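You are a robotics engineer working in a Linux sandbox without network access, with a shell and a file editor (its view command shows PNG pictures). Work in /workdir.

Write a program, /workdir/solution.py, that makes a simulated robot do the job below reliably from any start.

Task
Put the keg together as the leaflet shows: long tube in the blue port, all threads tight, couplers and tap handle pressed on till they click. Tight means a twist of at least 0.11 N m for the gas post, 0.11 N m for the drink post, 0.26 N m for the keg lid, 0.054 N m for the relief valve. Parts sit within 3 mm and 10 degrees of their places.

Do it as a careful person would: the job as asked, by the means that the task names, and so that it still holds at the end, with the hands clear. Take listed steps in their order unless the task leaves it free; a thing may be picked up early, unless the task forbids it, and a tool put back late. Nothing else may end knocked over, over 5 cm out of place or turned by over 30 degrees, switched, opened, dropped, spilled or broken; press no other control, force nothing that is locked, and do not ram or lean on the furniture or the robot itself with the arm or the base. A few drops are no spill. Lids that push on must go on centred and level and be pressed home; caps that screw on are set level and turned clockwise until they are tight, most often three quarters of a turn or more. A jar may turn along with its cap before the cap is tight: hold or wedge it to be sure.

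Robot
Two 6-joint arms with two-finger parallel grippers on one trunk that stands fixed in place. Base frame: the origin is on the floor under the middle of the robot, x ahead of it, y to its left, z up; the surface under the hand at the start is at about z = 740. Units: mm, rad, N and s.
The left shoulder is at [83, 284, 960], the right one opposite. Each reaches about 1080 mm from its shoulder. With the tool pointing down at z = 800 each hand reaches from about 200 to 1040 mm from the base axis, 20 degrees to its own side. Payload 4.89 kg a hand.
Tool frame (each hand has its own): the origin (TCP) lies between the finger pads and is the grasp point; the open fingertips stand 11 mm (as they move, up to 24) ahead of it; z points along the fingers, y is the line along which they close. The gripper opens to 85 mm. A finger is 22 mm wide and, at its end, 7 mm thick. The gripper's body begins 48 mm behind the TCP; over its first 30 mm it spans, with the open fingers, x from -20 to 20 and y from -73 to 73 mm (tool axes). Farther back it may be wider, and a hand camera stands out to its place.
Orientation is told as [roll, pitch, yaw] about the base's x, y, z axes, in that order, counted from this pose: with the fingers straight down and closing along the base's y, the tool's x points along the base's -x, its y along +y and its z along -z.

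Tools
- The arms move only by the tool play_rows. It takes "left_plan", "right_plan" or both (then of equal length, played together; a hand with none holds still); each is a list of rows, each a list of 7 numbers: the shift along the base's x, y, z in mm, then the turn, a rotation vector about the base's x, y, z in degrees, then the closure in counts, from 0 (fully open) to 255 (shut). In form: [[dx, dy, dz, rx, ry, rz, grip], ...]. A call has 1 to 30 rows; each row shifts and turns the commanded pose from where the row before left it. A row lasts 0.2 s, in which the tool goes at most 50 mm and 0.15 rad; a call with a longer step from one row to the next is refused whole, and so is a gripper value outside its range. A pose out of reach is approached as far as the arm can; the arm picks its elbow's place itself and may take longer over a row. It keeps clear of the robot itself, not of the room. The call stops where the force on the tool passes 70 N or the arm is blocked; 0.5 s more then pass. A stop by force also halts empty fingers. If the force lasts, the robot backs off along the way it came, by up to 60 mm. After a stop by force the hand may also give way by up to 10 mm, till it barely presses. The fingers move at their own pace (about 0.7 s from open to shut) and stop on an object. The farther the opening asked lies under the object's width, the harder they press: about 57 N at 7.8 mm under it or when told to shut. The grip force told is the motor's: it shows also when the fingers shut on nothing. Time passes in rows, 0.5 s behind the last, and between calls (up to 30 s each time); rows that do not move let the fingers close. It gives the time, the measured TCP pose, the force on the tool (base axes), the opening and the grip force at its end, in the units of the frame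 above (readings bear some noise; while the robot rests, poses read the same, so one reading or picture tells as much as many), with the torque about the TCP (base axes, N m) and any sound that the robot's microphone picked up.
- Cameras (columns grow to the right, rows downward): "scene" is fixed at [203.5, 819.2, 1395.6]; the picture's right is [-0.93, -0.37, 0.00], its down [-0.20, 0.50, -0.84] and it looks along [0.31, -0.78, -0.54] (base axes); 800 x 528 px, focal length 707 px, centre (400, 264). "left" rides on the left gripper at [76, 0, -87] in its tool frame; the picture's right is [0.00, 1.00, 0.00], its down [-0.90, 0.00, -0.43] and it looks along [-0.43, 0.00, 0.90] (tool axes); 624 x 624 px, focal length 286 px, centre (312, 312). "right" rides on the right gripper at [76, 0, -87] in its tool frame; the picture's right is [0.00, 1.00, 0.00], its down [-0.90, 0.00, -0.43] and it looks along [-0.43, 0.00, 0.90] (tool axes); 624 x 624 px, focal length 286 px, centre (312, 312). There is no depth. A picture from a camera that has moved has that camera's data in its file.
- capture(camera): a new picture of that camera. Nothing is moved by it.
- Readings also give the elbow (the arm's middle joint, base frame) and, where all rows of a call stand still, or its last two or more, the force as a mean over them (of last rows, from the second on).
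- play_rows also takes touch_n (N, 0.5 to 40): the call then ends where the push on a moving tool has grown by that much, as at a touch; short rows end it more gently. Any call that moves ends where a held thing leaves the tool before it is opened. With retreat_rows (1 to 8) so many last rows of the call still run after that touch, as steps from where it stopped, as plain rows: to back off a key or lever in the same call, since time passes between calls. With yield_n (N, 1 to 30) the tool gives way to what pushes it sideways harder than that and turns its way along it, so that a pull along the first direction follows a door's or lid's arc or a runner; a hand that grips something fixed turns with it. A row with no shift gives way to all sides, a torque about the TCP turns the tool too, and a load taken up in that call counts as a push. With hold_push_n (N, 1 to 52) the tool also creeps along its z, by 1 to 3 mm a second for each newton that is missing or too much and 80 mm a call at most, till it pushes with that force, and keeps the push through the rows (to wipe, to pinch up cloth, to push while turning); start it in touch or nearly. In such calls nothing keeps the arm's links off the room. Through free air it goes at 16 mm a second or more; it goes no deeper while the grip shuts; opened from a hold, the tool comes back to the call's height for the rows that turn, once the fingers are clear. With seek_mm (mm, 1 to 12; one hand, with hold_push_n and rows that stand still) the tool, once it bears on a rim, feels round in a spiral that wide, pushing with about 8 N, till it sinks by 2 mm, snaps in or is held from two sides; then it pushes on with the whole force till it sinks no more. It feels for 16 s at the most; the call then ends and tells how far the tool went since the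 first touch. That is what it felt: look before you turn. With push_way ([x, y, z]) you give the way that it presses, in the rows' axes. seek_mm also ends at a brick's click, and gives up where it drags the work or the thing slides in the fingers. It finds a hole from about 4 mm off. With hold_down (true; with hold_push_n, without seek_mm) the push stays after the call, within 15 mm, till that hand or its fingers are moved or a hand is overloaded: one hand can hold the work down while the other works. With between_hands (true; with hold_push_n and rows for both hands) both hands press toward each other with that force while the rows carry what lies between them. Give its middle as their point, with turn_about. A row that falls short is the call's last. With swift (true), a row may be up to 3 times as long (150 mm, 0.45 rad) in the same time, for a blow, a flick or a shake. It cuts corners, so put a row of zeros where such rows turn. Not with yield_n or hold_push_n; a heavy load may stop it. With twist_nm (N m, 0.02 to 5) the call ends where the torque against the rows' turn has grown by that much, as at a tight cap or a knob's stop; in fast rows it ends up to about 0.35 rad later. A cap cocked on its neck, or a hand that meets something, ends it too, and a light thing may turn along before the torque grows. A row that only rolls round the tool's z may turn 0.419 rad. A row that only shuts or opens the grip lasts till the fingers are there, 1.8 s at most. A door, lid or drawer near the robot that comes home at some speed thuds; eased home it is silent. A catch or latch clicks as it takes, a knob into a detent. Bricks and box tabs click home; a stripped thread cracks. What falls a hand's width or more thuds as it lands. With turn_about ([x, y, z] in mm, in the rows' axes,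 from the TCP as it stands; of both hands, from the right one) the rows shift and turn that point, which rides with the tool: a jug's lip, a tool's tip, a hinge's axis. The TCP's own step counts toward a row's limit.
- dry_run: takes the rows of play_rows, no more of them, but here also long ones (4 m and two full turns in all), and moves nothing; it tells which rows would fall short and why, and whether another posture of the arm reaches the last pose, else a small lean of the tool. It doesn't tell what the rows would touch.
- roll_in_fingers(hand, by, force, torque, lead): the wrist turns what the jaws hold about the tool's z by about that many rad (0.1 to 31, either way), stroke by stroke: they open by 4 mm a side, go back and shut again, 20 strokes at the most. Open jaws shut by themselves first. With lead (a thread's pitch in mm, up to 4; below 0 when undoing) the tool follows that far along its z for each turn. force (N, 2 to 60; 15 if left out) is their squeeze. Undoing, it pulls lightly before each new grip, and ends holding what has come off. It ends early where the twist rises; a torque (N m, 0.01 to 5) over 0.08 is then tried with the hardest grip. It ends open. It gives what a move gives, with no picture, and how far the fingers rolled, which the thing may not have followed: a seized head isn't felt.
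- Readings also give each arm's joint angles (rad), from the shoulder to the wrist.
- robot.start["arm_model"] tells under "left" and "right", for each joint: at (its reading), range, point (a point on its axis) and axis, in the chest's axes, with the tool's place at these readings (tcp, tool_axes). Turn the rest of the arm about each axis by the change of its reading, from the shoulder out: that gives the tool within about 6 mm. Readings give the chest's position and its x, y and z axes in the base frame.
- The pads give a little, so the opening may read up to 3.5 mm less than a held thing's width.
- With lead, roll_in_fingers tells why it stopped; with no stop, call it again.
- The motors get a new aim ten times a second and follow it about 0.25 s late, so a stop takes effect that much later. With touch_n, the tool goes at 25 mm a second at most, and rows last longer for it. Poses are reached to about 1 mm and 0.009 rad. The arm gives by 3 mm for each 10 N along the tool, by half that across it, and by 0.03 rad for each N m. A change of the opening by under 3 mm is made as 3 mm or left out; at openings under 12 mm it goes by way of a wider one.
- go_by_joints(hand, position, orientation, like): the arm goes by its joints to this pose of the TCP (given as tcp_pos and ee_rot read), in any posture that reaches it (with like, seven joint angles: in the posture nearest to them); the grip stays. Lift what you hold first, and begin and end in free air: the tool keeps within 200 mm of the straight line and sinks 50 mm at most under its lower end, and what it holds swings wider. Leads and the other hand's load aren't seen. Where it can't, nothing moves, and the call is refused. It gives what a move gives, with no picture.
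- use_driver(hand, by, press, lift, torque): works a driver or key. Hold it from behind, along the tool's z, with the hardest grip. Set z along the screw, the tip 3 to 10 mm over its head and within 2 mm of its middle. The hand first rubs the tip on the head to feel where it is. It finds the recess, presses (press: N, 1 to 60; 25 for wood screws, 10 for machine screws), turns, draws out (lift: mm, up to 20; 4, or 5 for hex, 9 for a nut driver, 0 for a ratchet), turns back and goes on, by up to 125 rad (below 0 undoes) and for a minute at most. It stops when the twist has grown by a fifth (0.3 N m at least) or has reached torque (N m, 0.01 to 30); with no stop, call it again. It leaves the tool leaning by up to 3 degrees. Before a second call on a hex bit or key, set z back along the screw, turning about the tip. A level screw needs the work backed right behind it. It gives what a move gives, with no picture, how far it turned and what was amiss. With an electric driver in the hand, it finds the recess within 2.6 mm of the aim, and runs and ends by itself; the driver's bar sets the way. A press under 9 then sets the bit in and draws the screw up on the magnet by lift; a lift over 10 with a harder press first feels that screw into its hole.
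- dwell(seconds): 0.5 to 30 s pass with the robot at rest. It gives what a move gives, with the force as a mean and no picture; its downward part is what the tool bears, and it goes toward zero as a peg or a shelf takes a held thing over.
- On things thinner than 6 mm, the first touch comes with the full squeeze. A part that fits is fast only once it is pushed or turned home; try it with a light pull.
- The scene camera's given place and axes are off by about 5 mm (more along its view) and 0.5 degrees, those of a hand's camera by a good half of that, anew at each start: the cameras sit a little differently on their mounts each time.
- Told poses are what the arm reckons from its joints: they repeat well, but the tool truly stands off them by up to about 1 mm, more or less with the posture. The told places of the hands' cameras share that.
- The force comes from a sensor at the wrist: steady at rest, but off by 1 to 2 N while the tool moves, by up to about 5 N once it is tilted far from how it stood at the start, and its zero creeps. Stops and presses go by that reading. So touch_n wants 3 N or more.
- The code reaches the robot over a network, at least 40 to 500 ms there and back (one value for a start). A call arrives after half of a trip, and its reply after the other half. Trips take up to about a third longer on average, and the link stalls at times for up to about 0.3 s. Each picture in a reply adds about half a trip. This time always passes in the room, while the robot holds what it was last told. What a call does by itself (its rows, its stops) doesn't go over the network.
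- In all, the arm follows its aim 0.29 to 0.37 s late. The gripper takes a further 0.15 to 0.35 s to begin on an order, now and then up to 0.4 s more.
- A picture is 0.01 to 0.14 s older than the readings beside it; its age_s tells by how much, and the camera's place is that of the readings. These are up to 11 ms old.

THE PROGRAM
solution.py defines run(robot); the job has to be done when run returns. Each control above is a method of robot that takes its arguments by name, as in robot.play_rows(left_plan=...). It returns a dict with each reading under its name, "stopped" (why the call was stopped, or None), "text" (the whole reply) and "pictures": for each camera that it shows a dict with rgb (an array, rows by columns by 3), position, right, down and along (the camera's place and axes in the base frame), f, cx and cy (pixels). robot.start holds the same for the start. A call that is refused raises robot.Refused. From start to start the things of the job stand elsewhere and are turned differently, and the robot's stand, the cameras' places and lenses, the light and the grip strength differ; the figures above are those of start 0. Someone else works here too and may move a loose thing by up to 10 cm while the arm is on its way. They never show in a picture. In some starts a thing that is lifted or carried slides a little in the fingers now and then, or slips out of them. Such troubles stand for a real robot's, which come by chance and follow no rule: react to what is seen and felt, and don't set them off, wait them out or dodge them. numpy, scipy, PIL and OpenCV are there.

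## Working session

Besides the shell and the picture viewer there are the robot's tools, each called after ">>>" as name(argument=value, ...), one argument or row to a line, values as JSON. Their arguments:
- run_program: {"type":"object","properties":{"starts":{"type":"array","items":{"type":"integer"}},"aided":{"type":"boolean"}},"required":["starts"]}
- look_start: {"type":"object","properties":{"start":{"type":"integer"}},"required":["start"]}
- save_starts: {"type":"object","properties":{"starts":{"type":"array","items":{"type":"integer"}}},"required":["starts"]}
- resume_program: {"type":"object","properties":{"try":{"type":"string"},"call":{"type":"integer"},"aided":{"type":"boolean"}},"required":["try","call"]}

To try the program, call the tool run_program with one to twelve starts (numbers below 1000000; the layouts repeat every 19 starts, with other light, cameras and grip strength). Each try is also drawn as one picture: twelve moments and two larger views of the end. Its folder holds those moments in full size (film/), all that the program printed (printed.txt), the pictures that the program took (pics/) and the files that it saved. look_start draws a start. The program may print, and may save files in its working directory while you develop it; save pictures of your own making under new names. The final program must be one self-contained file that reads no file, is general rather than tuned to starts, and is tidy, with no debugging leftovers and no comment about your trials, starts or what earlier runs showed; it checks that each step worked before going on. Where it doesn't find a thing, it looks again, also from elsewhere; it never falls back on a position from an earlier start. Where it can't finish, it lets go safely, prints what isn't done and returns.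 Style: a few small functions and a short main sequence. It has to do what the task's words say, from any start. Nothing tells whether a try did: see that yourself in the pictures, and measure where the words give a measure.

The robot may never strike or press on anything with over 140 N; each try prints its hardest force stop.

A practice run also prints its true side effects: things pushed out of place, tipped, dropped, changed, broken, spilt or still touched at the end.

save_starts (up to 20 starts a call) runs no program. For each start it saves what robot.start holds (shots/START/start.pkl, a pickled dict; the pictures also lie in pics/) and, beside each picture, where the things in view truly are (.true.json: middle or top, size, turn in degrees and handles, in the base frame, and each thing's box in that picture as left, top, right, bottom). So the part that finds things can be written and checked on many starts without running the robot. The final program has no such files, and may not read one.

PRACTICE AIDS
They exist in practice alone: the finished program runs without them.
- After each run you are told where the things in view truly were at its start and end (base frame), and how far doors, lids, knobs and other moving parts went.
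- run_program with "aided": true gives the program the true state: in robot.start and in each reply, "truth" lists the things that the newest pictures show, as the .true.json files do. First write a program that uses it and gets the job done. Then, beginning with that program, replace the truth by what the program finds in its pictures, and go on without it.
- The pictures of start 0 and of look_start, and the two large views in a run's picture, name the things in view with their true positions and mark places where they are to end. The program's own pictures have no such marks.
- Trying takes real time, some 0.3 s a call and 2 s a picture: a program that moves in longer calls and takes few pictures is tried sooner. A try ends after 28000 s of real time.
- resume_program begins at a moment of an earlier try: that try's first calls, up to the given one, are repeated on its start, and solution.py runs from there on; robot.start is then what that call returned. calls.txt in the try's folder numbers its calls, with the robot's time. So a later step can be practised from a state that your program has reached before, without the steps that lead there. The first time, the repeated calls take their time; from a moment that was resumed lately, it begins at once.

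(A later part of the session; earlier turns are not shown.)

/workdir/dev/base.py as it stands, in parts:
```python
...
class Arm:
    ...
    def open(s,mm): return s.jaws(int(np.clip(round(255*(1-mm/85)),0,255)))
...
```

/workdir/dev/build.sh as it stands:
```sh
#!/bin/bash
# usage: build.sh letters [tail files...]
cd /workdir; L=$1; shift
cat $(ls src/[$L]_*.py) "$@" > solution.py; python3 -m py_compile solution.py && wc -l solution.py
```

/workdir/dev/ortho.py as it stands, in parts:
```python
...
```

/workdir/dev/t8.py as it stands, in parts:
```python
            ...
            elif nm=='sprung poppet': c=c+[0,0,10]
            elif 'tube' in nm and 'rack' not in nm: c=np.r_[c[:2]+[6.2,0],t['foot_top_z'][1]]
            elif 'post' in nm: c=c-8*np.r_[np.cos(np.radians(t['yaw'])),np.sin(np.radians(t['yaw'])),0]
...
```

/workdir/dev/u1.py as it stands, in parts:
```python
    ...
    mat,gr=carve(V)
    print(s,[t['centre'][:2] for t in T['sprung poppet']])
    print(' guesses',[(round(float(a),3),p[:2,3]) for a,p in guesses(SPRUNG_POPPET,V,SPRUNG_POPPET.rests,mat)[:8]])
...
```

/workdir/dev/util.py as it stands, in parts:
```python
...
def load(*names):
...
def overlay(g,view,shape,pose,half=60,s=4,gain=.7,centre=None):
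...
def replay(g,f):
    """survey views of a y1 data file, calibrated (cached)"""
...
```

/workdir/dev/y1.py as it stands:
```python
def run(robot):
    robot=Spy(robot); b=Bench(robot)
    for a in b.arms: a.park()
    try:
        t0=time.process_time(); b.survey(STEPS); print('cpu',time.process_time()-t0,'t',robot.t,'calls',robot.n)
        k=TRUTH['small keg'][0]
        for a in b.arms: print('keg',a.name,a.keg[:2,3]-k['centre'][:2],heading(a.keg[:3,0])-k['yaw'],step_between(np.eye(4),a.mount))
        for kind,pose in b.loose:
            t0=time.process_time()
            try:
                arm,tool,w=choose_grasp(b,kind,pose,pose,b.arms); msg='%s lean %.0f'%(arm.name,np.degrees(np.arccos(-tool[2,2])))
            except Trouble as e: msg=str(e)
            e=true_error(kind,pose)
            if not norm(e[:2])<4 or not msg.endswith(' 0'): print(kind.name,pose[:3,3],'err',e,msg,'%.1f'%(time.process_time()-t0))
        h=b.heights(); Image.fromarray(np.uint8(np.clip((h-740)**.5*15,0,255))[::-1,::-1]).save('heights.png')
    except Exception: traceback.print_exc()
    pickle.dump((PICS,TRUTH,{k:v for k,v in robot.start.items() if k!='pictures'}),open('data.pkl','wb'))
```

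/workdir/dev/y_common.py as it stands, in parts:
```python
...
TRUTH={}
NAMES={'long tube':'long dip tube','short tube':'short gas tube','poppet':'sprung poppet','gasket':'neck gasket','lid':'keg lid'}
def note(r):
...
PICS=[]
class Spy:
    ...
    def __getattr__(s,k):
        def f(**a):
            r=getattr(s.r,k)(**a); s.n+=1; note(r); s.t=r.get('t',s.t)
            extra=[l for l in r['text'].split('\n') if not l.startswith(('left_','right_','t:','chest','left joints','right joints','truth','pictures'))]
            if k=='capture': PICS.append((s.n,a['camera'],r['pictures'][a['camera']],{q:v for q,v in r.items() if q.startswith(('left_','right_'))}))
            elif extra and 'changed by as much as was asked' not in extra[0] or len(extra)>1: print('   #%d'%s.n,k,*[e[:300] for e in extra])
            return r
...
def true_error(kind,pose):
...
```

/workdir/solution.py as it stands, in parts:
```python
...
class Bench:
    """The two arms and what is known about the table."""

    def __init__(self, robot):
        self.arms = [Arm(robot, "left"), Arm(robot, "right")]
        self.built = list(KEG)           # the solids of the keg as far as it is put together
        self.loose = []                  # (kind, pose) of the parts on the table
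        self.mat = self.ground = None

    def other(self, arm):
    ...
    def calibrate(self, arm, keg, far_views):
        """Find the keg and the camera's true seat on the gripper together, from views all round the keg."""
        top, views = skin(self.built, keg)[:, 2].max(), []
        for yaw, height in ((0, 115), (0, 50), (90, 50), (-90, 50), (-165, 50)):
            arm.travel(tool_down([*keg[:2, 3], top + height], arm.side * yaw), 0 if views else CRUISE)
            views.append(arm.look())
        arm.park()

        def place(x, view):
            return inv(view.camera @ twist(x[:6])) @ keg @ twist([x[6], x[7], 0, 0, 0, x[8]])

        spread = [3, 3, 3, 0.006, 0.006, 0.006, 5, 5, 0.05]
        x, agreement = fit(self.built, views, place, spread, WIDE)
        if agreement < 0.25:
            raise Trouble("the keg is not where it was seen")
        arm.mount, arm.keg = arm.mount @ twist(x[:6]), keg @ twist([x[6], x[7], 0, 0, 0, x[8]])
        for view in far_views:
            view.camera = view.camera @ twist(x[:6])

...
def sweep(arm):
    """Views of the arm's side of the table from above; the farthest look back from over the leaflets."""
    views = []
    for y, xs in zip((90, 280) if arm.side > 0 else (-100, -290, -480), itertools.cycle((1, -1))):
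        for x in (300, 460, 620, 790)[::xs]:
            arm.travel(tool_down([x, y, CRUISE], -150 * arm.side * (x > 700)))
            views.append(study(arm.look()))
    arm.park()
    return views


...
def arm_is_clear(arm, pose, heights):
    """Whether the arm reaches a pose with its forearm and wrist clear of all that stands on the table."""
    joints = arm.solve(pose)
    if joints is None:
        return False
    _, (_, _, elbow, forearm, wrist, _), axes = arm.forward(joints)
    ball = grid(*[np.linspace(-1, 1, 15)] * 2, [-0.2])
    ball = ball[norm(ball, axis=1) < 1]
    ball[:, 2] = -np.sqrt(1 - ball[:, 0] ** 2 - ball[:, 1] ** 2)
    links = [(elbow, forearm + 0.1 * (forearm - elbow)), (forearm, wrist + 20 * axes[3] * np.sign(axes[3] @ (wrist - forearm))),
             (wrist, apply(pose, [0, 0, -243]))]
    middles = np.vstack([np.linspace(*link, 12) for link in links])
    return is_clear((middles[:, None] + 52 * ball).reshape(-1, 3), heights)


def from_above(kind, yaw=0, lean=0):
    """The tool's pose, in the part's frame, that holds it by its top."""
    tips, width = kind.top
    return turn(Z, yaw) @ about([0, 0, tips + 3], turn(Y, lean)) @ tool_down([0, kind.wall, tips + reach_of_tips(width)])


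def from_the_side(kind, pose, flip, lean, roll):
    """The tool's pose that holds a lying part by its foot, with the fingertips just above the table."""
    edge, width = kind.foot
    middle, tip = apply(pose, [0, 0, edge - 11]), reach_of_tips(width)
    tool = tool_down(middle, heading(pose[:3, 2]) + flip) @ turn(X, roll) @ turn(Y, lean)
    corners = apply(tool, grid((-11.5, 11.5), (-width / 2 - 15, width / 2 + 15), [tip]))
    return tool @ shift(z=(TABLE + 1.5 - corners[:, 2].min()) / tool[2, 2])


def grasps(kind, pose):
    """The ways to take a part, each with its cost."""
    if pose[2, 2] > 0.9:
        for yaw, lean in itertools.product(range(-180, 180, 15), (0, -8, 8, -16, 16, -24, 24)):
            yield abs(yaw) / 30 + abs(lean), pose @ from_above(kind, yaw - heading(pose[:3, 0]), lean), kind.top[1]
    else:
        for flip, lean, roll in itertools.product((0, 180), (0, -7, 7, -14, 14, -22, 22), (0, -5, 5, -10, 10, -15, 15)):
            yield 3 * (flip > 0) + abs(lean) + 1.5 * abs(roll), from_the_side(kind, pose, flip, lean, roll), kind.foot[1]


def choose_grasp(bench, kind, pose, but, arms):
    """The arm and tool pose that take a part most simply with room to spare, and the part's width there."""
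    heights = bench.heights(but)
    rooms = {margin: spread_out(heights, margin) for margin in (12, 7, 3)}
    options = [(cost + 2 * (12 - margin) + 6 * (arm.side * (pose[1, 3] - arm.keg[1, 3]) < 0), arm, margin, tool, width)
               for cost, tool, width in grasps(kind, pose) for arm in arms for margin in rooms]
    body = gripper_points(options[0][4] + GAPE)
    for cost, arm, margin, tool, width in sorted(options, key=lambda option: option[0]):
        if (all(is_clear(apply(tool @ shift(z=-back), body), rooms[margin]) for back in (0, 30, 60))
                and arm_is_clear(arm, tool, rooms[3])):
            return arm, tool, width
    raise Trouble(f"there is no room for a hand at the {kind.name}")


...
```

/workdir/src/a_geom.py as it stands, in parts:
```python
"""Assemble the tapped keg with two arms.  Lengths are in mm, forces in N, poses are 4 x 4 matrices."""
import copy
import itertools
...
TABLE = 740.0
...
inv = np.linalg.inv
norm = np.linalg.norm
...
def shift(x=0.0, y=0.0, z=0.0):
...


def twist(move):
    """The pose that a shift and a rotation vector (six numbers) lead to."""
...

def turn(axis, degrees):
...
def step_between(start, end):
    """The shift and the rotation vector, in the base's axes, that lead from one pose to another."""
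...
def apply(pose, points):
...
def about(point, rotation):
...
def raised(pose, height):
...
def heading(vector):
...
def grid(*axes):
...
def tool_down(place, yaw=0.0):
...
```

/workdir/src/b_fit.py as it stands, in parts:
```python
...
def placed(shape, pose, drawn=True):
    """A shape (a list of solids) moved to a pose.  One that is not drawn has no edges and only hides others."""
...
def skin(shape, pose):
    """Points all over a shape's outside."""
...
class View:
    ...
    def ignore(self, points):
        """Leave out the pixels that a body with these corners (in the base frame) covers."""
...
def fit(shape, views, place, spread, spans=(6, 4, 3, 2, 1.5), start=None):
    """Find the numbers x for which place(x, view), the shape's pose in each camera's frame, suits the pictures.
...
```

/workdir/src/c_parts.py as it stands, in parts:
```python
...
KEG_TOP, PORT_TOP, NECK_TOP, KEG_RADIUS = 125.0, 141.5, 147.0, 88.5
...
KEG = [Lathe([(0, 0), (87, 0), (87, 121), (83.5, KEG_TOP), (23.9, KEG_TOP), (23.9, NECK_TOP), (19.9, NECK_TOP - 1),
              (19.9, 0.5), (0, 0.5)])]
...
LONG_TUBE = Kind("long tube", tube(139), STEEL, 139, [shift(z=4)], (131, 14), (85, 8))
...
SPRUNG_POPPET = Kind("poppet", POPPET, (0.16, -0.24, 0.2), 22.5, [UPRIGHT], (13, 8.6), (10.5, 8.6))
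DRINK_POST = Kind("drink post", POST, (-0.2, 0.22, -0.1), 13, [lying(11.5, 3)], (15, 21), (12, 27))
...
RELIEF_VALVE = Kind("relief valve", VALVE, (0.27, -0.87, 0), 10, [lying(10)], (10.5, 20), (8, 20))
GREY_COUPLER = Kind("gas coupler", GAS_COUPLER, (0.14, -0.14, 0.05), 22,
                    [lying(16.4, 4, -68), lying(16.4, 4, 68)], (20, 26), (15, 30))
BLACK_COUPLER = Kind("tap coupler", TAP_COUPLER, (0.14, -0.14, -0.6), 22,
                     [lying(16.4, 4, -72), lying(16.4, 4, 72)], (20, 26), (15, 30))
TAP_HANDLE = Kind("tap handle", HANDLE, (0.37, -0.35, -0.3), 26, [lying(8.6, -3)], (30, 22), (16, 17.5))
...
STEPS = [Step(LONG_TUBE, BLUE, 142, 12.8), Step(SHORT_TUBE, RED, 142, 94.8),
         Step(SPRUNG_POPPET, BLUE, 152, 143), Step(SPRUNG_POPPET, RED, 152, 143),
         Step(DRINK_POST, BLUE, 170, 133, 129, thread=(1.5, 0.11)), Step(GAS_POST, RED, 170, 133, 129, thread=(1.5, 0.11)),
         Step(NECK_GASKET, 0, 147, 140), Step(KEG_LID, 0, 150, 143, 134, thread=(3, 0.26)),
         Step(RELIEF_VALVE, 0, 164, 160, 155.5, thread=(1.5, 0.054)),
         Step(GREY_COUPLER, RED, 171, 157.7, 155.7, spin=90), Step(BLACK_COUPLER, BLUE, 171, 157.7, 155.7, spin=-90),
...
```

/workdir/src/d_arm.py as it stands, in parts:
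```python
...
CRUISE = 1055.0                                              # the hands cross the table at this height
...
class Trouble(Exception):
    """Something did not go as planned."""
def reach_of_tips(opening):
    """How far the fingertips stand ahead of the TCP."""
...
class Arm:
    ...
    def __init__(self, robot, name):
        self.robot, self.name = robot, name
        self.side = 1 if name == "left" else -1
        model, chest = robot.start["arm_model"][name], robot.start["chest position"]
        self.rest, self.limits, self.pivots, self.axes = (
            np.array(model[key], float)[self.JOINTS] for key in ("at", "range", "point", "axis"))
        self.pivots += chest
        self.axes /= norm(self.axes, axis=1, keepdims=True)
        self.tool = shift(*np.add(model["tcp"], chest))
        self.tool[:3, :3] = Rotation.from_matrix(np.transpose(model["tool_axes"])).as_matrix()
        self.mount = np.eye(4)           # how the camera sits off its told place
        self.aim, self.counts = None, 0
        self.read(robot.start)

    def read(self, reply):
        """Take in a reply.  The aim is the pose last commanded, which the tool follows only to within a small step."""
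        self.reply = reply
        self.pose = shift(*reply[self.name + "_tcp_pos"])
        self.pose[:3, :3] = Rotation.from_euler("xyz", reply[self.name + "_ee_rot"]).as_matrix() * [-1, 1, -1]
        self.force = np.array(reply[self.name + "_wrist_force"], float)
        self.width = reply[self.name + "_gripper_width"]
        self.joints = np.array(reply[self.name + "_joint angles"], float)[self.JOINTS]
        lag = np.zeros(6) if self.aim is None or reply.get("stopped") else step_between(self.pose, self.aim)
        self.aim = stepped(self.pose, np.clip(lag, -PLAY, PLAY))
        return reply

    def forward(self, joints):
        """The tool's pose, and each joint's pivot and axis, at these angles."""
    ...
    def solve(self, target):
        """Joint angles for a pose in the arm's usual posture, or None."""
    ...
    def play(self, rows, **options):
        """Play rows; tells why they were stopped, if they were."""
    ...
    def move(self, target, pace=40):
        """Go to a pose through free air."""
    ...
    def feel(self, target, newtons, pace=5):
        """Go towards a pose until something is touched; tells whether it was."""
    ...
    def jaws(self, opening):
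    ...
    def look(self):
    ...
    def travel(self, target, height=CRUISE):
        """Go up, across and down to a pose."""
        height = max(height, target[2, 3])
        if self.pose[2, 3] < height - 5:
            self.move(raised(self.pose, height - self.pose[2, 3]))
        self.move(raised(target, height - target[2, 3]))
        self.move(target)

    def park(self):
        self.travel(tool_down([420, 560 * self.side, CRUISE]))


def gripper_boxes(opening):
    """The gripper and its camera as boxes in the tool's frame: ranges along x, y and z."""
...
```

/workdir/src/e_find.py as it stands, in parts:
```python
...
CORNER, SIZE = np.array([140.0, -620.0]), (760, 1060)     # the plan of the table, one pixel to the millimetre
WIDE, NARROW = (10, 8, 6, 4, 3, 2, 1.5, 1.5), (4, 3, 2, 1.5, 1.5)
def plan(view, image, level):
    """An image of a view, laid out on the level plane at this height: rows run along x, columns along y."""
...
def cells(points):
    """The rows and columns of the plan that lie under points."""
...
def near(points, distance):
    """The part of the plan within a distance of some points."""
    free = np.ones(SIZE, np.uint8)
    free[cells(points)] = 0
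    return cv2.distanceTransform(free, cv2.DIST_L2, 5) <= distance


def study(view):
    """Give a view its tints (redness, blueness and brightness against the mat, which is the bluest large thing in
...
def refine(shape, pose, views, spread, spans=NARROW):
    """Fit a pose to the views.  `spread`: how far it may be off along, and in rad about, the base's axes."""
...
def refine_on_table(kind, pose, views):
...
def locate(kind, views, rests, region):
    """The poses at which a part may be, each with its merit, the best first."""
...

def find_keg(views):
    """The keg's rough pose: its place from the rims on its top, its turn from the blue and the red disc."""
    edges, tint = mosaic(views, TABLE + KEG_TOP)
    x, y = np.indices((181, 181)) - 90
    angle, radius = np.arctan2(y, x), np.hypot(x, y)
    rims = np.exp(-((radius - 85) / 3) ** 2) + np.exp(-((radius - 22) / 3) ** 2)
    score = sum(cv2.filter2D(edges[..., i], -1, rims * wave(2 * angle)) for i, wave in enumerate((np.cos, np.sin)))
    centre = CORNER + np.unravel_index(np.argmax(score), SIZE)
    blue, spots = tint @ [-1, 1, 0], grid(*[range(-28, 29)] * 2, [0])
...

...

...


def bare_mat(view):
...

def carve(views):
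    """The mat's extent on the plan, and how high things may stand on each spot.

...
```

View /workdir/view/h2.png

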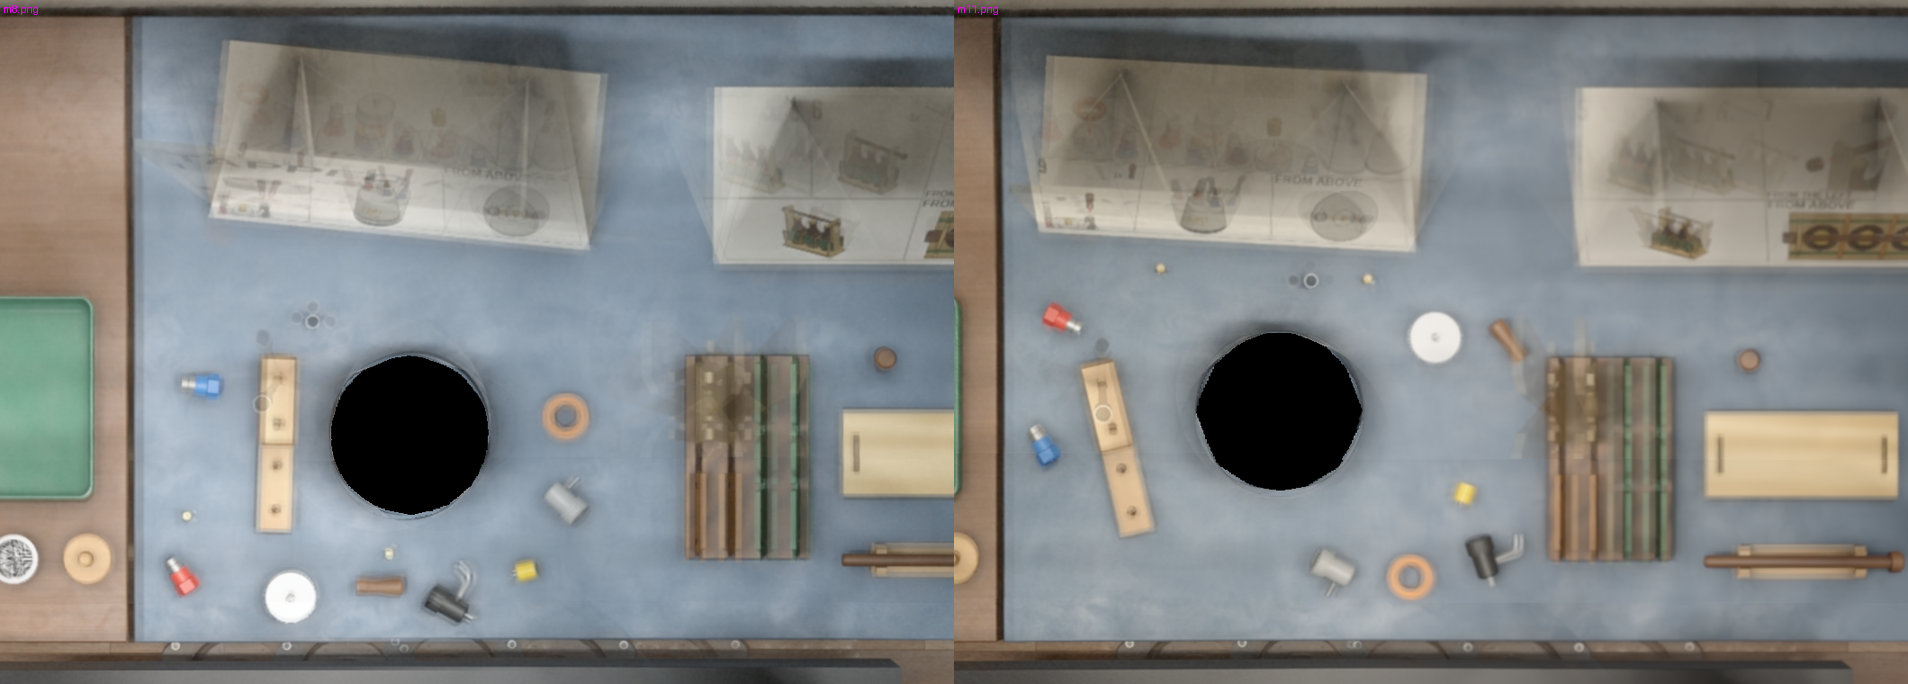

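```bash
cd /workdir; python3 - <<'EOF'
s=open('src/e_find.py').read()
s=s.replace('''    """The part of the plan within a distance of some points."""
    free = np.ones(SIZE, np.uint8)
    free[cells(points)] = 0
    return cv2.distanceTransform(free, cv2.DIST_L2, 5) <= distance
''','''    """The part of the plan within a distance of what some points enclose."""
    outline = cv2.convexHull(np.int32(np.c_[cells(points)[::-1]]))
    free = cv2.fillConvexPoly(np.ones(SIZE, np.uint8), outline, 0)
    return cv2.distanceTransform(free, cv2.DIST_L2, cv2.DIST_MASK_PRECISE) <= distance
''')
i=s.index('def carve')
s=s[:i]+'''def carve(views, keg):
    """The mat's extent on the plan, and how high things may stand on each spot.

    Wherever a view shows bare mat, the air on the way to it is free.  Near and to the left of the mat all is low.
    """
    mats = [bare_mat(view) for view in views]
    heights = np.full(SIZE, 280, np.float32)
    for level in [*range(272, 60, -8), *range(60, -1, -4)]:
        heights[np.any([plan(view, mat, TABLE + level) for view, mat in zip(views, mats)], 0)] = level
    row, column = cells(keg[:3, 3])
    front = max(np.flatnonzero((heights[:row] == 0).mean(1) < 0.15), default=0)
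    left = column + min(np.flatnonzero((heights[:, column:] == 0).mean(0) < 0.05), default=SIZE[1])
    mat = np.zeros(SIZE, bool)
    mat[front + 12:, :left - 12] = True
    return mat, TABLE + np.where(mat, heights, np.clip(2 * ndimage.distance_transform_edt(~mat) - 60, 0, 60))
'''
open('src/e_find.py','w').write(s)

s=open('src/d_arm.py').read()
s=s.replace('''        self.aim, self.counts = None, 0
''','''        self.aim, self.counts = None, 0
        self.sounds = []
''')
s=s.replace('''        self.width = reply[self.name + "_gripper_width"]
''','''        self.torque = reply[self.name + "_moment"][2]
        self.width, self.squeeze = reply[self.name + "_gripper_width"], reply[self.name + "_grasp_force"]
        self.sounds.append(str(reply.get("heard")))
''')
open('src/d_arm.py','w').write(s)
EOF
cat > src/f_bench.py <<'EOF'

# ---------------------------------------------------------------- the table, and where the hands have room

GAPE, SQUEEZE = 12.0, 5.5          # how much wider than a part the fingers open, and how much narrower they close


class Loose:
    """A part that is not yet on the keg: where it was seen and, while it is held, by which arm and how."""

    def __init__(self, kind, pose):
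        self.kind, self.pose = kind, pose
        self.arm = self.grip = None                      # the grip is the part's pose in the tool's frame


class Bench:
    """The two arms and what is known about the table."""

    def __init__(self, robot):
        self.arms = [Arm(robot, "left"), Arm(robot, "right")]
        self.built = list(KEG)           # the solids of the keg as far as it is put together
        self.loose = []
        self.keg = self.mat = self.ground = None

    def other(self, arm):
        return self.arms[arm is self.arms[0]]

    def survey(self, kinds):
        """Look the whole table over: the keg, parts of these kinds, and all that is in the way."""
        views = {arm: sweep(arm) for arm in self.arms}
        self.keg = find_keg(sum(views.values(), []))
        for arm in self.arms:
            self.calibrate(arm, views[arm])
        views = sum(views.values(), [])
        for view in views:
            view.ignore(skin(KEG[:1], self.keg))
        self.mat, self.ground = carve(views, self.keg)
        taken = near(self.keg[:3, 3], KEG_RADIUS)
        self.ground[near(self.keg[:3, 3], KEG_RADIUS + 8)] = TABLE
        self.loose = []
        for kind in sorted(set(kinds), key=lambda kind: (-kind.top[1], kind.name)):
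            for merit, pose in locate(kind, views, kind.rests, self.mat & ~taken)[:kinds.count(kind)]:
                self.loose.append(Loose(kind, pose))
                taken |= near(skin(kind.shape, pose), 4)
                if kind is not LONG_TUBE:
                    self.ground[near(skin(kind.shape, pose), 12)] = TABLE

    def calibrate(self, arm, far_views):
        """Find the keg and the camera's true seat on the gripper together, from views all round the keg."""
        top, views = skin(self.built, self.keg)[:, 2].max(), []
        for yaw, height in ((0, 115), (0, 50), (90, 50), (-90, 50), (-165, 50)):
            arm.travel(tool_down([*self.keg[:2, 3], top + height], arm.side * yaw), 0 if views else CRUISE)
            views.append(arm.look())
        arm.park()

        def keg(x):
            return self.keg @ twist([x[6], x[7], 0, 0, 0, x[8]])

        x, agreement = fit(self.built, views, lambda x, view: inv(view.camera @ twist(x[:6])) @ keg(x),
                           [3, 3, 3, 0.006, 0.006, 0.006, 5, 5, 0.05], WIDE)
        if agreement < 0.25:
            raise Trouble("the keg is not where it was seen")
        arm.mount, self.keg = arm.mount @ twist(x[:6]), keg(x)
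        for view in far_views:
            view.camera = view.camera @ twist(x[:6])

    def heights(self, but=None):
        """How high things stand on the plan, leaving out one loose part."""
        heights = self.ground.copy()
        heights[near(self.keg[:3, 3], KEG_RADIUS)] = TABLE + KEG_TOP
        things = [(part.kind.shape, part.pose) for part in self.loose if part is not but]
        for shape, pose in things + [(self.built, self.keg)]:
            points = skin(shape, pose)
            np.maximum.at(heights, cells(points), points[:, 2])
        return heights


def sweep(arm):
    """Views of the arm's side of the table from above; the farthest look back from over the leaflets."""
    views = []
    for y, xs in zip((90, 280) if arm.side > 0 else (-100, -290, -480), itertools.cycle((1, -1))):
        for x in (300, 460, 620, 790)[::xs]:
            arm.travel(tool_down([x, y, CRUISE], -150 * arm.side * (x > 700)))
            views.append(study(arm.look()))
    arm.park()
    return views


def spread_out(heights, margin):
    return cv2.dilate(np.float32(heights), cv2.getStructuringElement(cv2.MORPH_ELLIPSE, (2 * margin + 1,) * 2))


@functools.cache
def gripper_points(opening):
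    return np.vstack([grid(*(np.linspace(*ends, int(abs(ends[1] - ends[0]) / 7) + 2) for ends in box))
                      for box in gripper_boxes(opening)])


def is_clear(points, heights):
    return np.all(points[:, 2] > heights[cells(points)])


def arm_is_clear(arm, pose, heights):
    """Whether the arm reaches a pose with its forearm and wrist clear of all that stands on the table."""
    joints = arm.solve(pose)
    if joints is None:
        return False
    _, (_, _, elbow, forearm, wrist, _), axes = arm.forward(joints)
    ball = grid(*[np.linspace(-1, 1, 15)] * 2, [-0.2])
    ball = ball[norm(ball, axis=1) < 1]
    ball[:, 2] = -np.sqrt(1 - ball[:, 0] ** 2 - ball[:, 1] ** 2)
    links = [(elbow, forearm + 0.1 * (forearm - elbow)), (forearm, wrist + 20 * axes[3] * np.sign(axes[3] @ (wrist - forearm))),
             (wrist, apply(pose, [0, 0, -243]))]
    middles = np.vstack([np.linspace(*link, 12) for link in links])
    return is_clear((middles[:, None] + 52 * ball).reshape(-1, 3), heights)


def stands(pose):
    return pose[2, 2] > 0.9


def from_above(kind, yaw=0, lean=0):
    """The tool's pose, in the part's frame, that holds it by its top."""
    tips, width = kind.top
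    return turn(Z, yaw) @ about([0, 0, tips + 3], turn(Y, lean)) @ tool_down([0, kind.wall, tips + reach_of_tips(width)])


def from_the_side(kind, pose, flip, lean, roll):
    """The tool's pose that holds a lying part by its foot, with the fingertips just above the table."""
    edge, width = kind.foot
    middle, tip = apply(pose, [0, 0, edge - 11]), reach_of_tips(width)
    tool = tool_down(middle, heading(pose[:3, 2]) + flip) @ turn(X, roll) @ turn(Y, lean)
    corners = apply(tool, grid((-11.5, 11.5), (-width / 2 - 15, width / 2 + 15), [tip]))
    return tool @ shift(z=(TABLE + 1.5 - corners[:, 2].min()) / tool[2, 2])


def takings(kind, grip):
    """The ways, in the part's frame, in which a second hand can take it by its top without touching the first."""
    low, high = np.sort(gripper_boxes(kind.foot[1])).T.swapaxes(1, 2)
    for yaw in (90, -90, 60, -60, 120, -120, 0, 180) if kind.round else (0, 180):
        points = apply(grip @ from_above(kind, yaw), gripper_points(kind.top[1] + GAPE))[:, None]
        if not np.all((points > low) & (points < high), 2).any():
            yield from_above(kind, yaw)


def grasps(kind, pose):
    """The ways to take a part, each with its cost."""
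    if stands(pose):
        yaws = range(-180, 180, 15) if kind.round else heading(pose[:3, 0]) - np.array([0, 180])
        for yaw, lean in itertools.product(yaws, (0, -8, 8, -16, 16, -24, 24)):
            yield abs(yaw) / 30 + abs(lean), pose @ from_above(kind, yaw - heading(pose[:3, 0]), lean)
    else:
        for flip, lean, roll in itertools.product((0, 180), (0, -7, 7, -14, 14, -22, 22), (0, -5, 5, -10, 10, -15, 15)):
            yield 3 * (flip > 0) + abs(lean) + 1.5 * abs(roll), from_the_side(kind, pose, flip, lean, roll)


def choose_grasp(bench, part):
    """The arm and tool pose that take a part most simply with room to spare, and the part's width there."""
    kind, pose, heights = part.kind, part.pose, bench.heights(but=part)
    width = (kind.top if stands(pose) else kind.foot)[1]
    rooms = {margin: spread_out(heights, margin) for margin in (12, 7, 3)}
    options = [(cost + 2 * (12 - margin) + 6 * (arm.side * (pose[1, 3] - bench.keg[1, 3]) < 0), arm, margin, tool)
               for cost, tool in grasps(kind, pose) for arm in bench.arms for margin in rooms]
    for cost, arm, margin, tool in sorted(options, key=lambda option: option[0]):
        if (all(is_clear(apply(tool @ shift(z=-back), gripper_points(width + GAPE)), rooms[margin]) for back in (0, 40, 80))
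                and arm_is_clear(arm, tool, rooms[3]) and (stands(pose) or list(takings(kind, inv(tool) @ pose)))):
            return arm, tool, width
    raise Trouble(f"there is no room for a hand at the {kind.name}")
EOF
sed -i 's/^import copy$/import copy\nimport functools/' src/a_geom.py
cat > dev/u2.py <<'EOF'
from util import *
g=load('a','b','c','d','e','f'); globals().update({k:v for k,v in g.items() if k[0]!='_'})
from PIL import Image
NAMES={'long tube':'long dip tube','short tube':'short gas tube','poppet':'sprung poppet','gasket':'neck gasket','lid':'keg lid'}
for f in sys.argv[1:]:
    V,T,arms=replay(g,f'/workdir/runs/{f}/data.pkl')
    b=Bench.__new__(Bench); b.arms=list(arms.values()); b.built=list(KEG); b.keg=b.arms[0].keg
    g['sweep']=lambda arm:[v for v in V if v.hand==arm.name]; g['find_keg']=lambda v:b.arms[0].keg; b.calibrate=lambda *a:0
    L=[]
    def loc(kind,views,rests,region):
        r=locate(kind,views,rests,region); L.append((kind.name,[round(float(m),2) for m,p in r[:3+(kind is SPRUNG_POPPET)]])); return r
    g['locate']=loc
    b.survey([s.kind for s in STEPS]); print(f,L)
    for p in b.loose:
        pts=skin(p.kind.shape,p.pose); c=(pts.min(0)+pts.max(0))/2
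        e=min(norm((t['centre']-c)[:2]) for t in T[NAMES.get(p.kind.name,p.kind.name)])
        try:
            arm,tool,w=choose_grasp(b,p); msg='%s lean %.0f'%(arm.name,np.degrees(np.arccos(-tool[2,2])))
        except Trouble as x: msg=str(x)
        if e>(4 if p.kind.round else 14) or not msg.endswith(' 0'): print('   ',p.kind.name,round(e,1),msg)
    h=b.heights(); Image.fromarray(np.uint8(np.clip((h-740)**.5*15,0,255))[::-1,::-1]).save(f'/workdir/view/h_{f}.png')
EOF
cd dev; (python3 u2.py 016_start0 016_start6 016_start7 > /tmp/a.txt 2>&1 &) ; python3 u2.py 016_start8 016_start10 016_start11; sleep 8; cat /tmp/a.txt
```

```text
016_start8 [('lid', [0.23, 0.01, 0.01]), ('gas coupler', [0.13, 0.1, 0.04]), ('tap coupler', [0.1, 0.08, 0.02]), ('tap handle', [0.12, 0.06, 0.05]), ('drink post', [0.08, 0.03, 0.03]), ('gas post', [0.11, 0.02, 0.02]), ('relief valve', [0.17, 0.05, 0.05]), ('long tube', [0.22, 0.04, 0.03]), ('short tube', [0.29, 0.02, 0.02]), ('gasket', [0.55, 0.02, 0.02]), ('poppet', [0.18, 0.08, 0.04, 0.04])]
    poppet 1.5 left lean 8
016_start10 [('lid', [0.22, 0.02, 0.01]), ('gas coupler', [0.14, 0.1, 0.04]), ('tap coupler', [0.15, 0.11, 0.02]), ('tap handle', [0.16, 0.05, 0.05]), ('drink post', [0.06, 0.02, 0.02]), ('gas post', [0.08, 0.03, 0.03]), ('relief valve', [0.18, 0.05, 0.04]), ('long tube', [0.36, 0.08, 0.06]), ('short tube', [0.45, 0.05, 0.03]), ('gasket', [0.54, 0.02, 0.02]), ('poppet', [0.19, 0.16, 0.05, 0.04])]
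    tap handle 1.5 left lean 7
    relief valve 3.9 left lean 5
016_start11 [('lid', [0.24, 0.01, 0.01]), ('gas coupler', [0.09, 0.07, 0.03]), ('tap coupler', [0.12, 0.08, 0.01]), ('tap handle', [0.16, 0.05, 0.04]), ('drink post', [0.06, 0.03, 0.01]), ('gas post', [0.1, 0.02, 0.02]), ('relief valve', [0.14, 0.03, 0.03]), ('long tube', [0.22, 0.05, 0.04]), ('short tube', [0.33, 0.03, 0.02]), ('gasket', [0.4, 0.02, 0.02]), ('poppet', [0.15, 0.13, 0.03, 0.02])]
    tap handle 0.4 right lean 14
    drink post 3.7 left lean 7
016_start0 [('lid', [0.36, 0.01, 0.01]), ('gas coupler', [0.12, 0.1, 0.03]), ('tap coupler', [0.16, 0.11, 0.02]), ('tap handle', [0.19, 0.05, 0.05]), ('drink post', [0.06, 0.03, 0.02]), ('gas post', [0.09, 0.03, 0.02]), ('relief valve', [0.17, 0.05, 0.04]), ('long tube', [0.26, 0.03, 0.03]), ('short tube', [0.28, 0.03, 0.02]), ('gasket', [0.38, 0.02, 0.01]), ('poppet', [0.17, 0.16, 0.04, 0.03])]
    tap coupler 8.1 left lean 15
    relief valve 1.3 left lean 12
016_start6 [('lid', [0.25, 0.02, 0.02]), ('gas coupler', [0.13, 0.11, 0.03]), ('tap coupler', [0.14, 0.1, 0.02]), ('tap handle', [0.16, 0.05, 0.05]), ('drink post', [0.08, 0.02, 0.02]), ('gas post', [0.09, 0.03, 0.02]), ('relief valve', [0.13, 0.05, 0.03]), ('long tube', [0.26, 0.02, 0.02]), ('short tube', [0.2, 0.04, 0.02]), ('gasket', [0.44, 0.02, 0.02]), ('poppet', [0.18, 0.15, 0.07, 0.07])]
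    poppet 2.2 right lean 8
016_start7 [('lid', [0.28, 0.02, 0.01]), ('gas coupler', [0.14, 0.11, 0.04]), ('tap coupler', [0.11, 0.08, 0.02]), ('tap handle', [0.19, 0.05, 0.05]), ('drink post', [0.05, 0.03, 0.02]), ('gas post', [0.09, 0.03, 0.02]), ('relief valve', [0.18, 0.04, 0.04]), ('long tube', [0.32, 0.03, 0.03]), ('short tube', [0.26, 0.03, 0.03]), ('gasket', [0.46, 0.02, 0.02]), ('poppet', [0.21, 0.18, 0.05, 0.05])]
    poppet 0.7 right lean 16
```

```bash
cd /workdir; cat > src/g_work.py <<'EOF'


# ---------------------------------------------------------------- fetching a part

def look_closely(bench, arm, part, tool):
    """Look at a part from above its grasp and note where it is; tells whether that is where it was thought to be."""
    kind, before, views = part.kind, part.pose, []
    arm.travel(raised(tool, 130))
    for height in (130, 80):
        arm.move(raised(tool, height))
        views.append(study(arm.look()))
    rests = [rest for rest in kind.rests if stands(rest) == stands(before)]
    found = locate(kind, views, rests, near(apply(before, [0, 0, kind.mark]), 25))
    log("close", kind, found, views)
    if not found or found[0][0] < 0.03:
        raise Trouble(f"the {kind.name} is not where it was seen")
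    part.pose = found[0][1]
    points = skin(kind.shape, np.eye(4))
    return norm(apply(part.pose, points) - apply(before, points), axis=1).max() < 6


def pick_up(bench, part):
    kind = part.kind
    for _ in range(3):
        arm, tool, width = choose_grasp(bench, part)
        grip = inv(tool) @ part.pose
        bench.other(arm).park()
        arm.jaws(width + GAPE)
        if look_closely(bench, arm, part, tool):
            break
    else:
        raise Trouble(f"the {kind.name} does not stay in one place")
    clear = skin(kind.shape, part.pose)[:, 2].max() - apply(tool, [0, 0, reach_of_tips(width)])[2] + 8
    views = []
    for back in (clear + 25, clear):
        arm.move(level_with(tool, part.pose @ inv(grip)) @ shift(z=-back))
        views.append(arm.look())
        part.pose, agreement = refine_on_table(kind, part.pose, views)
        log("pre", kind, part.pose, agreement, views[-1])
        if agreement < 0.15:
            raise Trouble(f"the {kind.name} is not where it was seen")
    tool = level_with(tool, part.pose @ inv(grip))
    arm.move(tool @ shift(z=-clear))
    if arm.feel(tool, 6) and norm(arm.pose[:3, 3] - tool[:3, 3]) > 2.5:
        raise Trouble(f"the fingers met something at the {kind.name}")
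    grasp(arm, part, part.pose, width)
    arm.move(raised(arm.pose, 30), pace=15)


def level_with(old, new):
    return raised(new, old[2, 3] - new[2, 3])


def grasp(arm, part, pose, width):
    """Close the fingers on a part that is at this pose; they draw it to their middle."""
    arm.jaws(width - SQUEEZE)
    log("grasp", part.kind, arm)
    if arm.squeeze < 2 or arm.width > width + 5:
        raise Trouble(f"the fingers missed the {part.kind.name}")
    part.arm, part.grip = arm, inv(arm.pose) @ pose
    part.grip[1, 3] -= apply(part.grip, [0, 0, part.kind.foot[0]])[1] + part.kind.wall


def check_grip(part):
    """Look how the part sits in the fingers, where it may have slid or turned.  Gives the view."""
    arm, kind, view = part.arm, part.kind, part.arm.look()
    pads = [0, 0, reach_of_tips(arm.width) - 5]

    def grip(x):
        return shift(x[0], 0, x[1]) @ about(pads, turn(Y, x[2])) @ part.grip @ turn(Z, x[3])

    def place(x, view):
        return inv(view.camera) @ arm.pose @ grip(x)

    spread = [1.5, 1.5, 2, 0.01 if kind.round else 4]
    x, agreement = fit(kind.shape, [view], place, spread, NARROW)
    log("held", part, x, agreement, view, grip(x))
    part.grip = grip(x)
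    return view


def hand_over(bench, step, part):
    """Pass a part that is held from the side to the other hand, which takes it by its top."""
    kind, giver = part.kind, part.arm
    taker = bench.other(giver)
    taker.jaws(kind.top[1] + GAPE)
    offer = shift(*bench.keg[:2, 3], CRUISE) @ turn(Z, 90 * taker.side) @ turn(Y, 45)
    offer = offer @ turn(Z, -heading(inv(part.grip)[:3, 2]))
    giver.move(raised(giver.pose, CRUISE - giver.pose[2, 3]))
    giver.move(offer @ inv(part.grip))
    check_grip(part)
    pose = giver.pose @ part.grip
    ways = [way for way in takings(kind, part.grip) if taker.solve(pose @ way) is not None
            and taker.solve(seat(bench, step, inv(way), step.rests)) is not None]
    if not ways:
        raise Trouble(f"the other hand cannot take the {kind.name}")
    way = min(ways, key=lambda way: (pose @ way)[0, 0])
    clear, views = kind.length - kind.top[0] + 6, []
    taker.move(pose @ way @ shift(z=-clear - 100))
    for back in (clear + 50, clear):
        taker.move(pose @ way @ shift(z=-back))
        views.append(taker.look())
    pose, agreement = refine(kind.shape, pose, views, [1.5, 1.5, 1.5, 0.02, 0.02, 0.02], WIDE[2:])
    log("offer", kind, step_between(giver.pose @ part.grip, pose), agreement, views[-1], pose)
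    if agreement < 0.15:
        raise Trouble(f"the {kind.name} is not seen in the fingers")
    taker.move(pose @ way @ shift(z=-clear))
    if taker.feel(pose @ way, 5) and norm(step_between(taker.pose, pose @ way)[:3]) > 3:
        raise Trouble(f"the fingers met something at the {kind.name}")
    grasp(taker, part, pose, kind.top[1])
    giver.jaws(kind.foot[1] + GAPE)
    giver.move(giver.pose @ shift(z=-70))
    giver.park()


# ---------------------------------------------------------------- putting it on the keg

def seat(bench, step, grip, height):
    """The tool's pose that holds a step's part over its place, with its foot at this height."""
    pose = bench.keg @ step.pose(height)
    if step.kind.round:
        pose = pose @ turn(Z, heading(-inv(grip)[:3, 0]) * -1 - heading(pose[:3, 0]))
    return pose @ inv(grip)


def follow_keg(bench, views):
    """Correct the keg's pose from close views."""
    keg, agreement = refine(bench.built, bench.keg, views, [2, 2, 0.01, 1e-4, 1e-4, 0.02], WIDE[2:])
    log("keg", step_between(bench.keg, keg), agreement)
    if agreement < 0.25:
        raise Trouble("the keg is not where it was seen")
    bench.keg = keg


def set_down(bench, step, part):
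    """Lower the part on to its place till it rests there, and let go."""
    arm, kind = part.arm, part.kind
    for _ in range(3):
        arm.travel(seat(bench, step, part.grip, step.meets + 15), max(CRUISE, arm.pose[2, 3]) if _ == 0 else 0)
        view = check_grip(part)
        view.ignore(skin(kind.shape, arm.pose @ part.grip))
        follow_keg(bench, [view])
        arm.move(seat(bench, step, part.grip, step.meets + 4), pace=10)
        arm.feel(seat(bench, step, part.grip, step.rests - 2), 5)
        log("down", step, arm.pose @ part.grip, bench)
        if (arm.pose @ part.grip)[2, 3] > TABLE + step.rests + 3.5 and not kind.wall:
            arm.play([[0] * 6 + [arm.counts]] * 5, hold_push_n=8, seek_mm=3, push_way=[0, 0, -1])
            log("seek", step, arm.pose @ part.grip, bench)
        if (arm.pose @ part.grip)[2, 3] < TABLE + max(step.rests + 4, step.meets - 15):
            break
    else:
        raise Trouble(f"the {kind.name} does not go into its place")
    arm.jaws(kind.top[1] + GAPE)
    bench.loose.remove(part)
    return arm


def inspect(bench, arm, step, height):
    """Look at a step's part on the keg from two sides.  Gives its pose in the keg's frame, or None if it is not there."""
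    kind, views = step.kind, []
    top = TABLE + step.rests + kind.length
    for yaw in (0, 90 * arm.side):
        arm.travel(tool_down([*apply(bench.keg, [step.x, 0, 0])[:2], top + 45], yaw), 0)
        views.append(arm.look())
    shape = kind.shape + placed(bench.built, inv(step.pose(height)), drawn=False)
    pose, agreement = refine(shape, bench.keg @ step.pose(height), views, [1, 1, 3, 0.02, 0.02, 1e-3 if kind.round else 0.15], WIDE[2:])
    log("inspect", step, step_between(step.pose(height), inv(bench.keg) @ pose), agreement, views, shape, pose, bench)
    return inv(bench.keg) @ pose


def screw(bench, arm, step):
    """Turn a part down its thread, then twist it till it has borne well over what counts as tight."""
    kind, (pitch, tight) = step.kind, step.thread
    arm.travel(seat(bench, step, inv(from_above(kind)), step.rests), 0)
    for _ in range(4):
        arm.read(arm.robot.roll_in_fingers(hand=arm.name, by=20, force=25, torque=max(1.25 * tight, 0.09), lead=pitch))
        if arm.reply["stopped"]:
            break
    arm.aim = None
    arm.jaws(kind.top[1] + GAPE)
    arm.move(seat(bench, step, inv(from_above(kind)), step.home))
    slack, borne = arm.read(arm.robot.dwell(seconds=0.5))[arm.name + "_moment"][2], 0
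    arm.jaws(0)
    for _ in range(25):
        arm.play([[0, 0, 0, 0, 0, -1.5, 255]] + [[0, 0, 0, 0, 0, 0, 255]] * 3)
        borne = arm.torque - slack
        log("twist", borne)
        if borne > 1.4 * tight + 0.04:
            break
    arm.jaws(kind.top[1] + GAPE)
    if borne < 1.4 * tight + 0.04:
        raise Trouble(f"the {kind.name} does not get tight")


def press(bench, arm, step):
    """Press a part home with the shut fingertips."""
    top = tool_down(apply(bench.keg, [step.x, 0, step.rests + step.kind.length + reach_of_tips(0)]))
    arm.travel(raised(top, 10), 0)
    arm.jaws(0)
    arm.feel(raised(top, -6), 4, pace=2)
    arm.sounds.clear()
    for _ in range(20):
        if "snap" in arm.sounds or arm.force[2] > 54:
            break
        arm.play([[0, 0, -0.75, 0, 0, 0, 255]] * 2 + [[0, 0, 0, 0, 0, 0, 255]] * 2)
        log("press", arm.force, arm.pose[2, 3] - top[2, 3])
    arm.move(raised(top, 15), pace=10)
    arm.jaws(step.kind.top[1] + GAPE)


def do_step(bench, step):
    part = next(part for part in bench.loose if part.kind is step.kind)
    pick_up(bench, part)
    if not stands(part.pose):
        hand_over(bench, step, part)
    arm = set_down(bench, step, part)
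    inspect(bench, arm, step, step.rests)
    if step.thread:
        screw(bench, arm, step)
        inspect(bench, arm, step, step.home)
    elif step.home != step.rests:
        press(bench, arm, step)
        inspect(bench, arm, step, step.home)
    bench.built += placed(step.kind.shape, step.pose(step.home))


def run(robot):
    bench = Bench(robot)
    for arm in bench.arms:
        arm.park()
    bench.survey([step.kind for step in STEPS])
    for step in STEPS:
        do_step(bench, step)
    for arm in bench.arms:
        arm.park()
EOF
cat > dev/y2.py <<'EOF'
RB=[None]
def tr(kind,bench=None,at=None):
    l=TRUTH.get(NAMES.get(kind.name,kind.name),[])
    if not l: return 'none'
    t=l[0] if at is None else min(l,key=lambda t:norm(np.subtract(t['centre'],at)))
    return 'T %s z%s tilt %s yaw %s'%(np.round(apply(inv(bench.keg),t['centre'])[:2],1) if bench else t['centre'],np.subtract(t['foot_top_z'],740),t['tilt'],t['yaw'])
def deg(x): return np.array(x)*[1,1,1,57.3,57.3,57.3]
def log(tag,*a):
    p=lambda *x: print('#%d t%d'%(RB[0].n,RB[0].t),tag,*x)
    if tag=='close':
        k,f,v=a; p(k.name,[round(float(m),2) for m,q in f[:3]],true_error(k,f[0][1]) if f else None)
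    elif tag=='pre':
        k,pose,s,v=a; p(k.name,'%.2f'%s,true_error(k,pose)); overlay(v,k.shape,pose,'pre_'+k.name)
    elif tag=='grasp': p(a[0].name,a[1].name,'w',a[1].width,'gf',a[1].squeeze,'lean %.0f'%np.degrees(np.arccos(-a[1].pose[2,2])))
    elif tag=='held':
        part,x,s,v,g=a; p(part.kind.name,x,'%.2f'%s,true_error(part.kind,part.arm.pose@g),'tilt %.1f'%np.degrees(np.arccos((part.arm.pose@g)[2,2])),tr(part.kind,None,part.arm.pose[:3,3])); overlay(v,part.kind.shape,part.arm.pose@g,'held_'+part.kind.name)
    elif tag=='offer':
        k,d,s,v,pose=a; p(k.name,deg(d),'%.2f'%s,true_error(k,pose)); overlay(v,k.shape,pose,'offer_'+k.name)
    elif tag=='keg': p(deg(a[0])[[0,1,5]],'%.2f'%a[1])
    elif tag in('down','seek'): p(a[0].kind.name,apply(inv(a[2].keg),a[1][:3,3])-[a[0].x,0,a[0].rests])
    elif tag=='inspect':
        st,d,s,V,shape,pose,b=a; p(st.kind.name,deg(d),'%.2f'%s,tr(st.kind,b,pose[:3,3]))
        for v in V: overlay(v,shape,pose,'insp_'+st.kind.name)
    else: p(*[np.round(x,3) if not isinstance(x,str) else x for x in a])
_run=run
def run(robot):
    RB[0]=robot=Spy(robot)
    try: _run(robot)
    except Exception: print(traceback.format_exc()[-900:])
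    pickle.dump((PICS,TRUTH,{k:v for k,v in robot.start.items() if k!='pictures'}),open('data.pkl','wb'))
EOF
python3 - <<'EOF'
s=open('/workdir/src/d_arm.py').read()
s=s.replace('''        height = max(height, target[2, 3])
        if self.pose''','''        height = max(height, target[2, 3], self.pose[2, 3] if height < TABLE else 0)
        if self.pose''')
s=s.replace('''    def park(self):
        self.travel(tool_down([420, 560 * self.side, CRUISE]))''','''    def park(self):
        self.travel(tool_down([420, 560 * self.side, CRUISE]))''')
open('/workdir/src/d_arm.py','w').write(s)
EOF
dev/build.sh a-g dev/y_common.py dev/y2.py; cd dev; python3 - <<'EOF'
from util import *
g=load(); globals().update({k:v for k,v in g.items() if k[0]!='_'})
class B: keg=shift(465,0,740)@turn(Z,-91)
for yaw,lean in((0,0),(40,0),(-120,16)):
    T=seat(B,STEPS[0],inv(from_above(LONG_TUBE,yaw,lean)),10); print(heading(-T[:3,0]),T[:3,3])
for side in (1,-1):
  for flip in (0,180):
    k=DRINK_POST; P=shift(500,100,740)@turn(Z,30)@k.rests[0]; G=inv(from_the_side(k,P,flip,7,10))@P
    offer=shift(465,0,1055)@turn(Z,90*side)@turn(Y,45); offer=offer@turn(Z,-heading(inv(G)[:3,2]))
    print(side,offer[:3,2],(offer@inv(G))[:3,2],len(list(takings(k,G))))
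for k in (DRINK_POST,RELIEF_VALVE,GREY_COUPLER,BLACK_COUPLER,TAP_HANDLE):
  P=shift(500,100,740)@k.rests[0]
  for flip in (0,180):
    print(k.name,flip,[ (lean,len(list(takings(k,inv(from_the_side(k,P,flip,lean,0))@P)))) for lean in (-22,-14,-7,0,7,14,22)])
EOF
```

```text
1084 solution.py
-3.421768773114898e-17 [463.92 -62.09 904.94]
-2.040688271235498e-15 [463.92 -62.09 904.94]
9.926187722560425e-15 [469.69 -62.09 904.13]
1 [0.   0.71 0.71] [ 0.    0.66 -0.76] 8
1 [0.   0.71 0.71] [ 0.    0.82 -0.57] 8
-1 [ 0.   -0.71  0.71] [ 0.   -0.66 -0.76] 8
-1 [ 0.   -0.71  0.71] [ 0.   -0.82 -0.57] 8
drink post 0 [(-22, 8), (-14, 8), (-7, 8), (0, 8), (7, 8), (14, 4), (22, 2)]
drink post 180 [(-22, 0), (-14, 3), (-7, 8), (0, 8), (7, 8), (14, 8), (22, 8)]
relief valve 0 [(-22, 8), (-14, 8), (-7, 8), (0, 8), (7, 6), (14, 0), (22, 0)]
relief valve 180 [(-22, 0), (-14, 0), (-7, 6), (0, 8), (7, 8), (14, 8), (22, 8)]
gas coupler 0 [(-22, 2), (-14, 2), (-7, 2), (0, 2), (7, 2), (14, 0), (22, 0)]
gas coupler 180 [(-22, 0), (-14, 0), (-7, 2), (0, 2), (7, 2), (14, 2), (22, 2)]
tap coupler 0 [(-22, 2), (-14, 2), (-7, 2), (0, 2), (7, 2), (14, 0), (22, 0)]
tap coupler 180 [(-22, 0), (-14, 0), (-7, 2), (0, 2), (7, 2), (14, 2), (22, 2)]
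tap handle 0 [(-22, 8), (-14, 8), (-7, 8), (0, 8), (7, 8), (14, 8), (22, 6)]
tap handle 180 [(-22, 1), (-14, 3), (-7, 8), (0, 8), (7, 8), (14, 8), (22, 8)]
```

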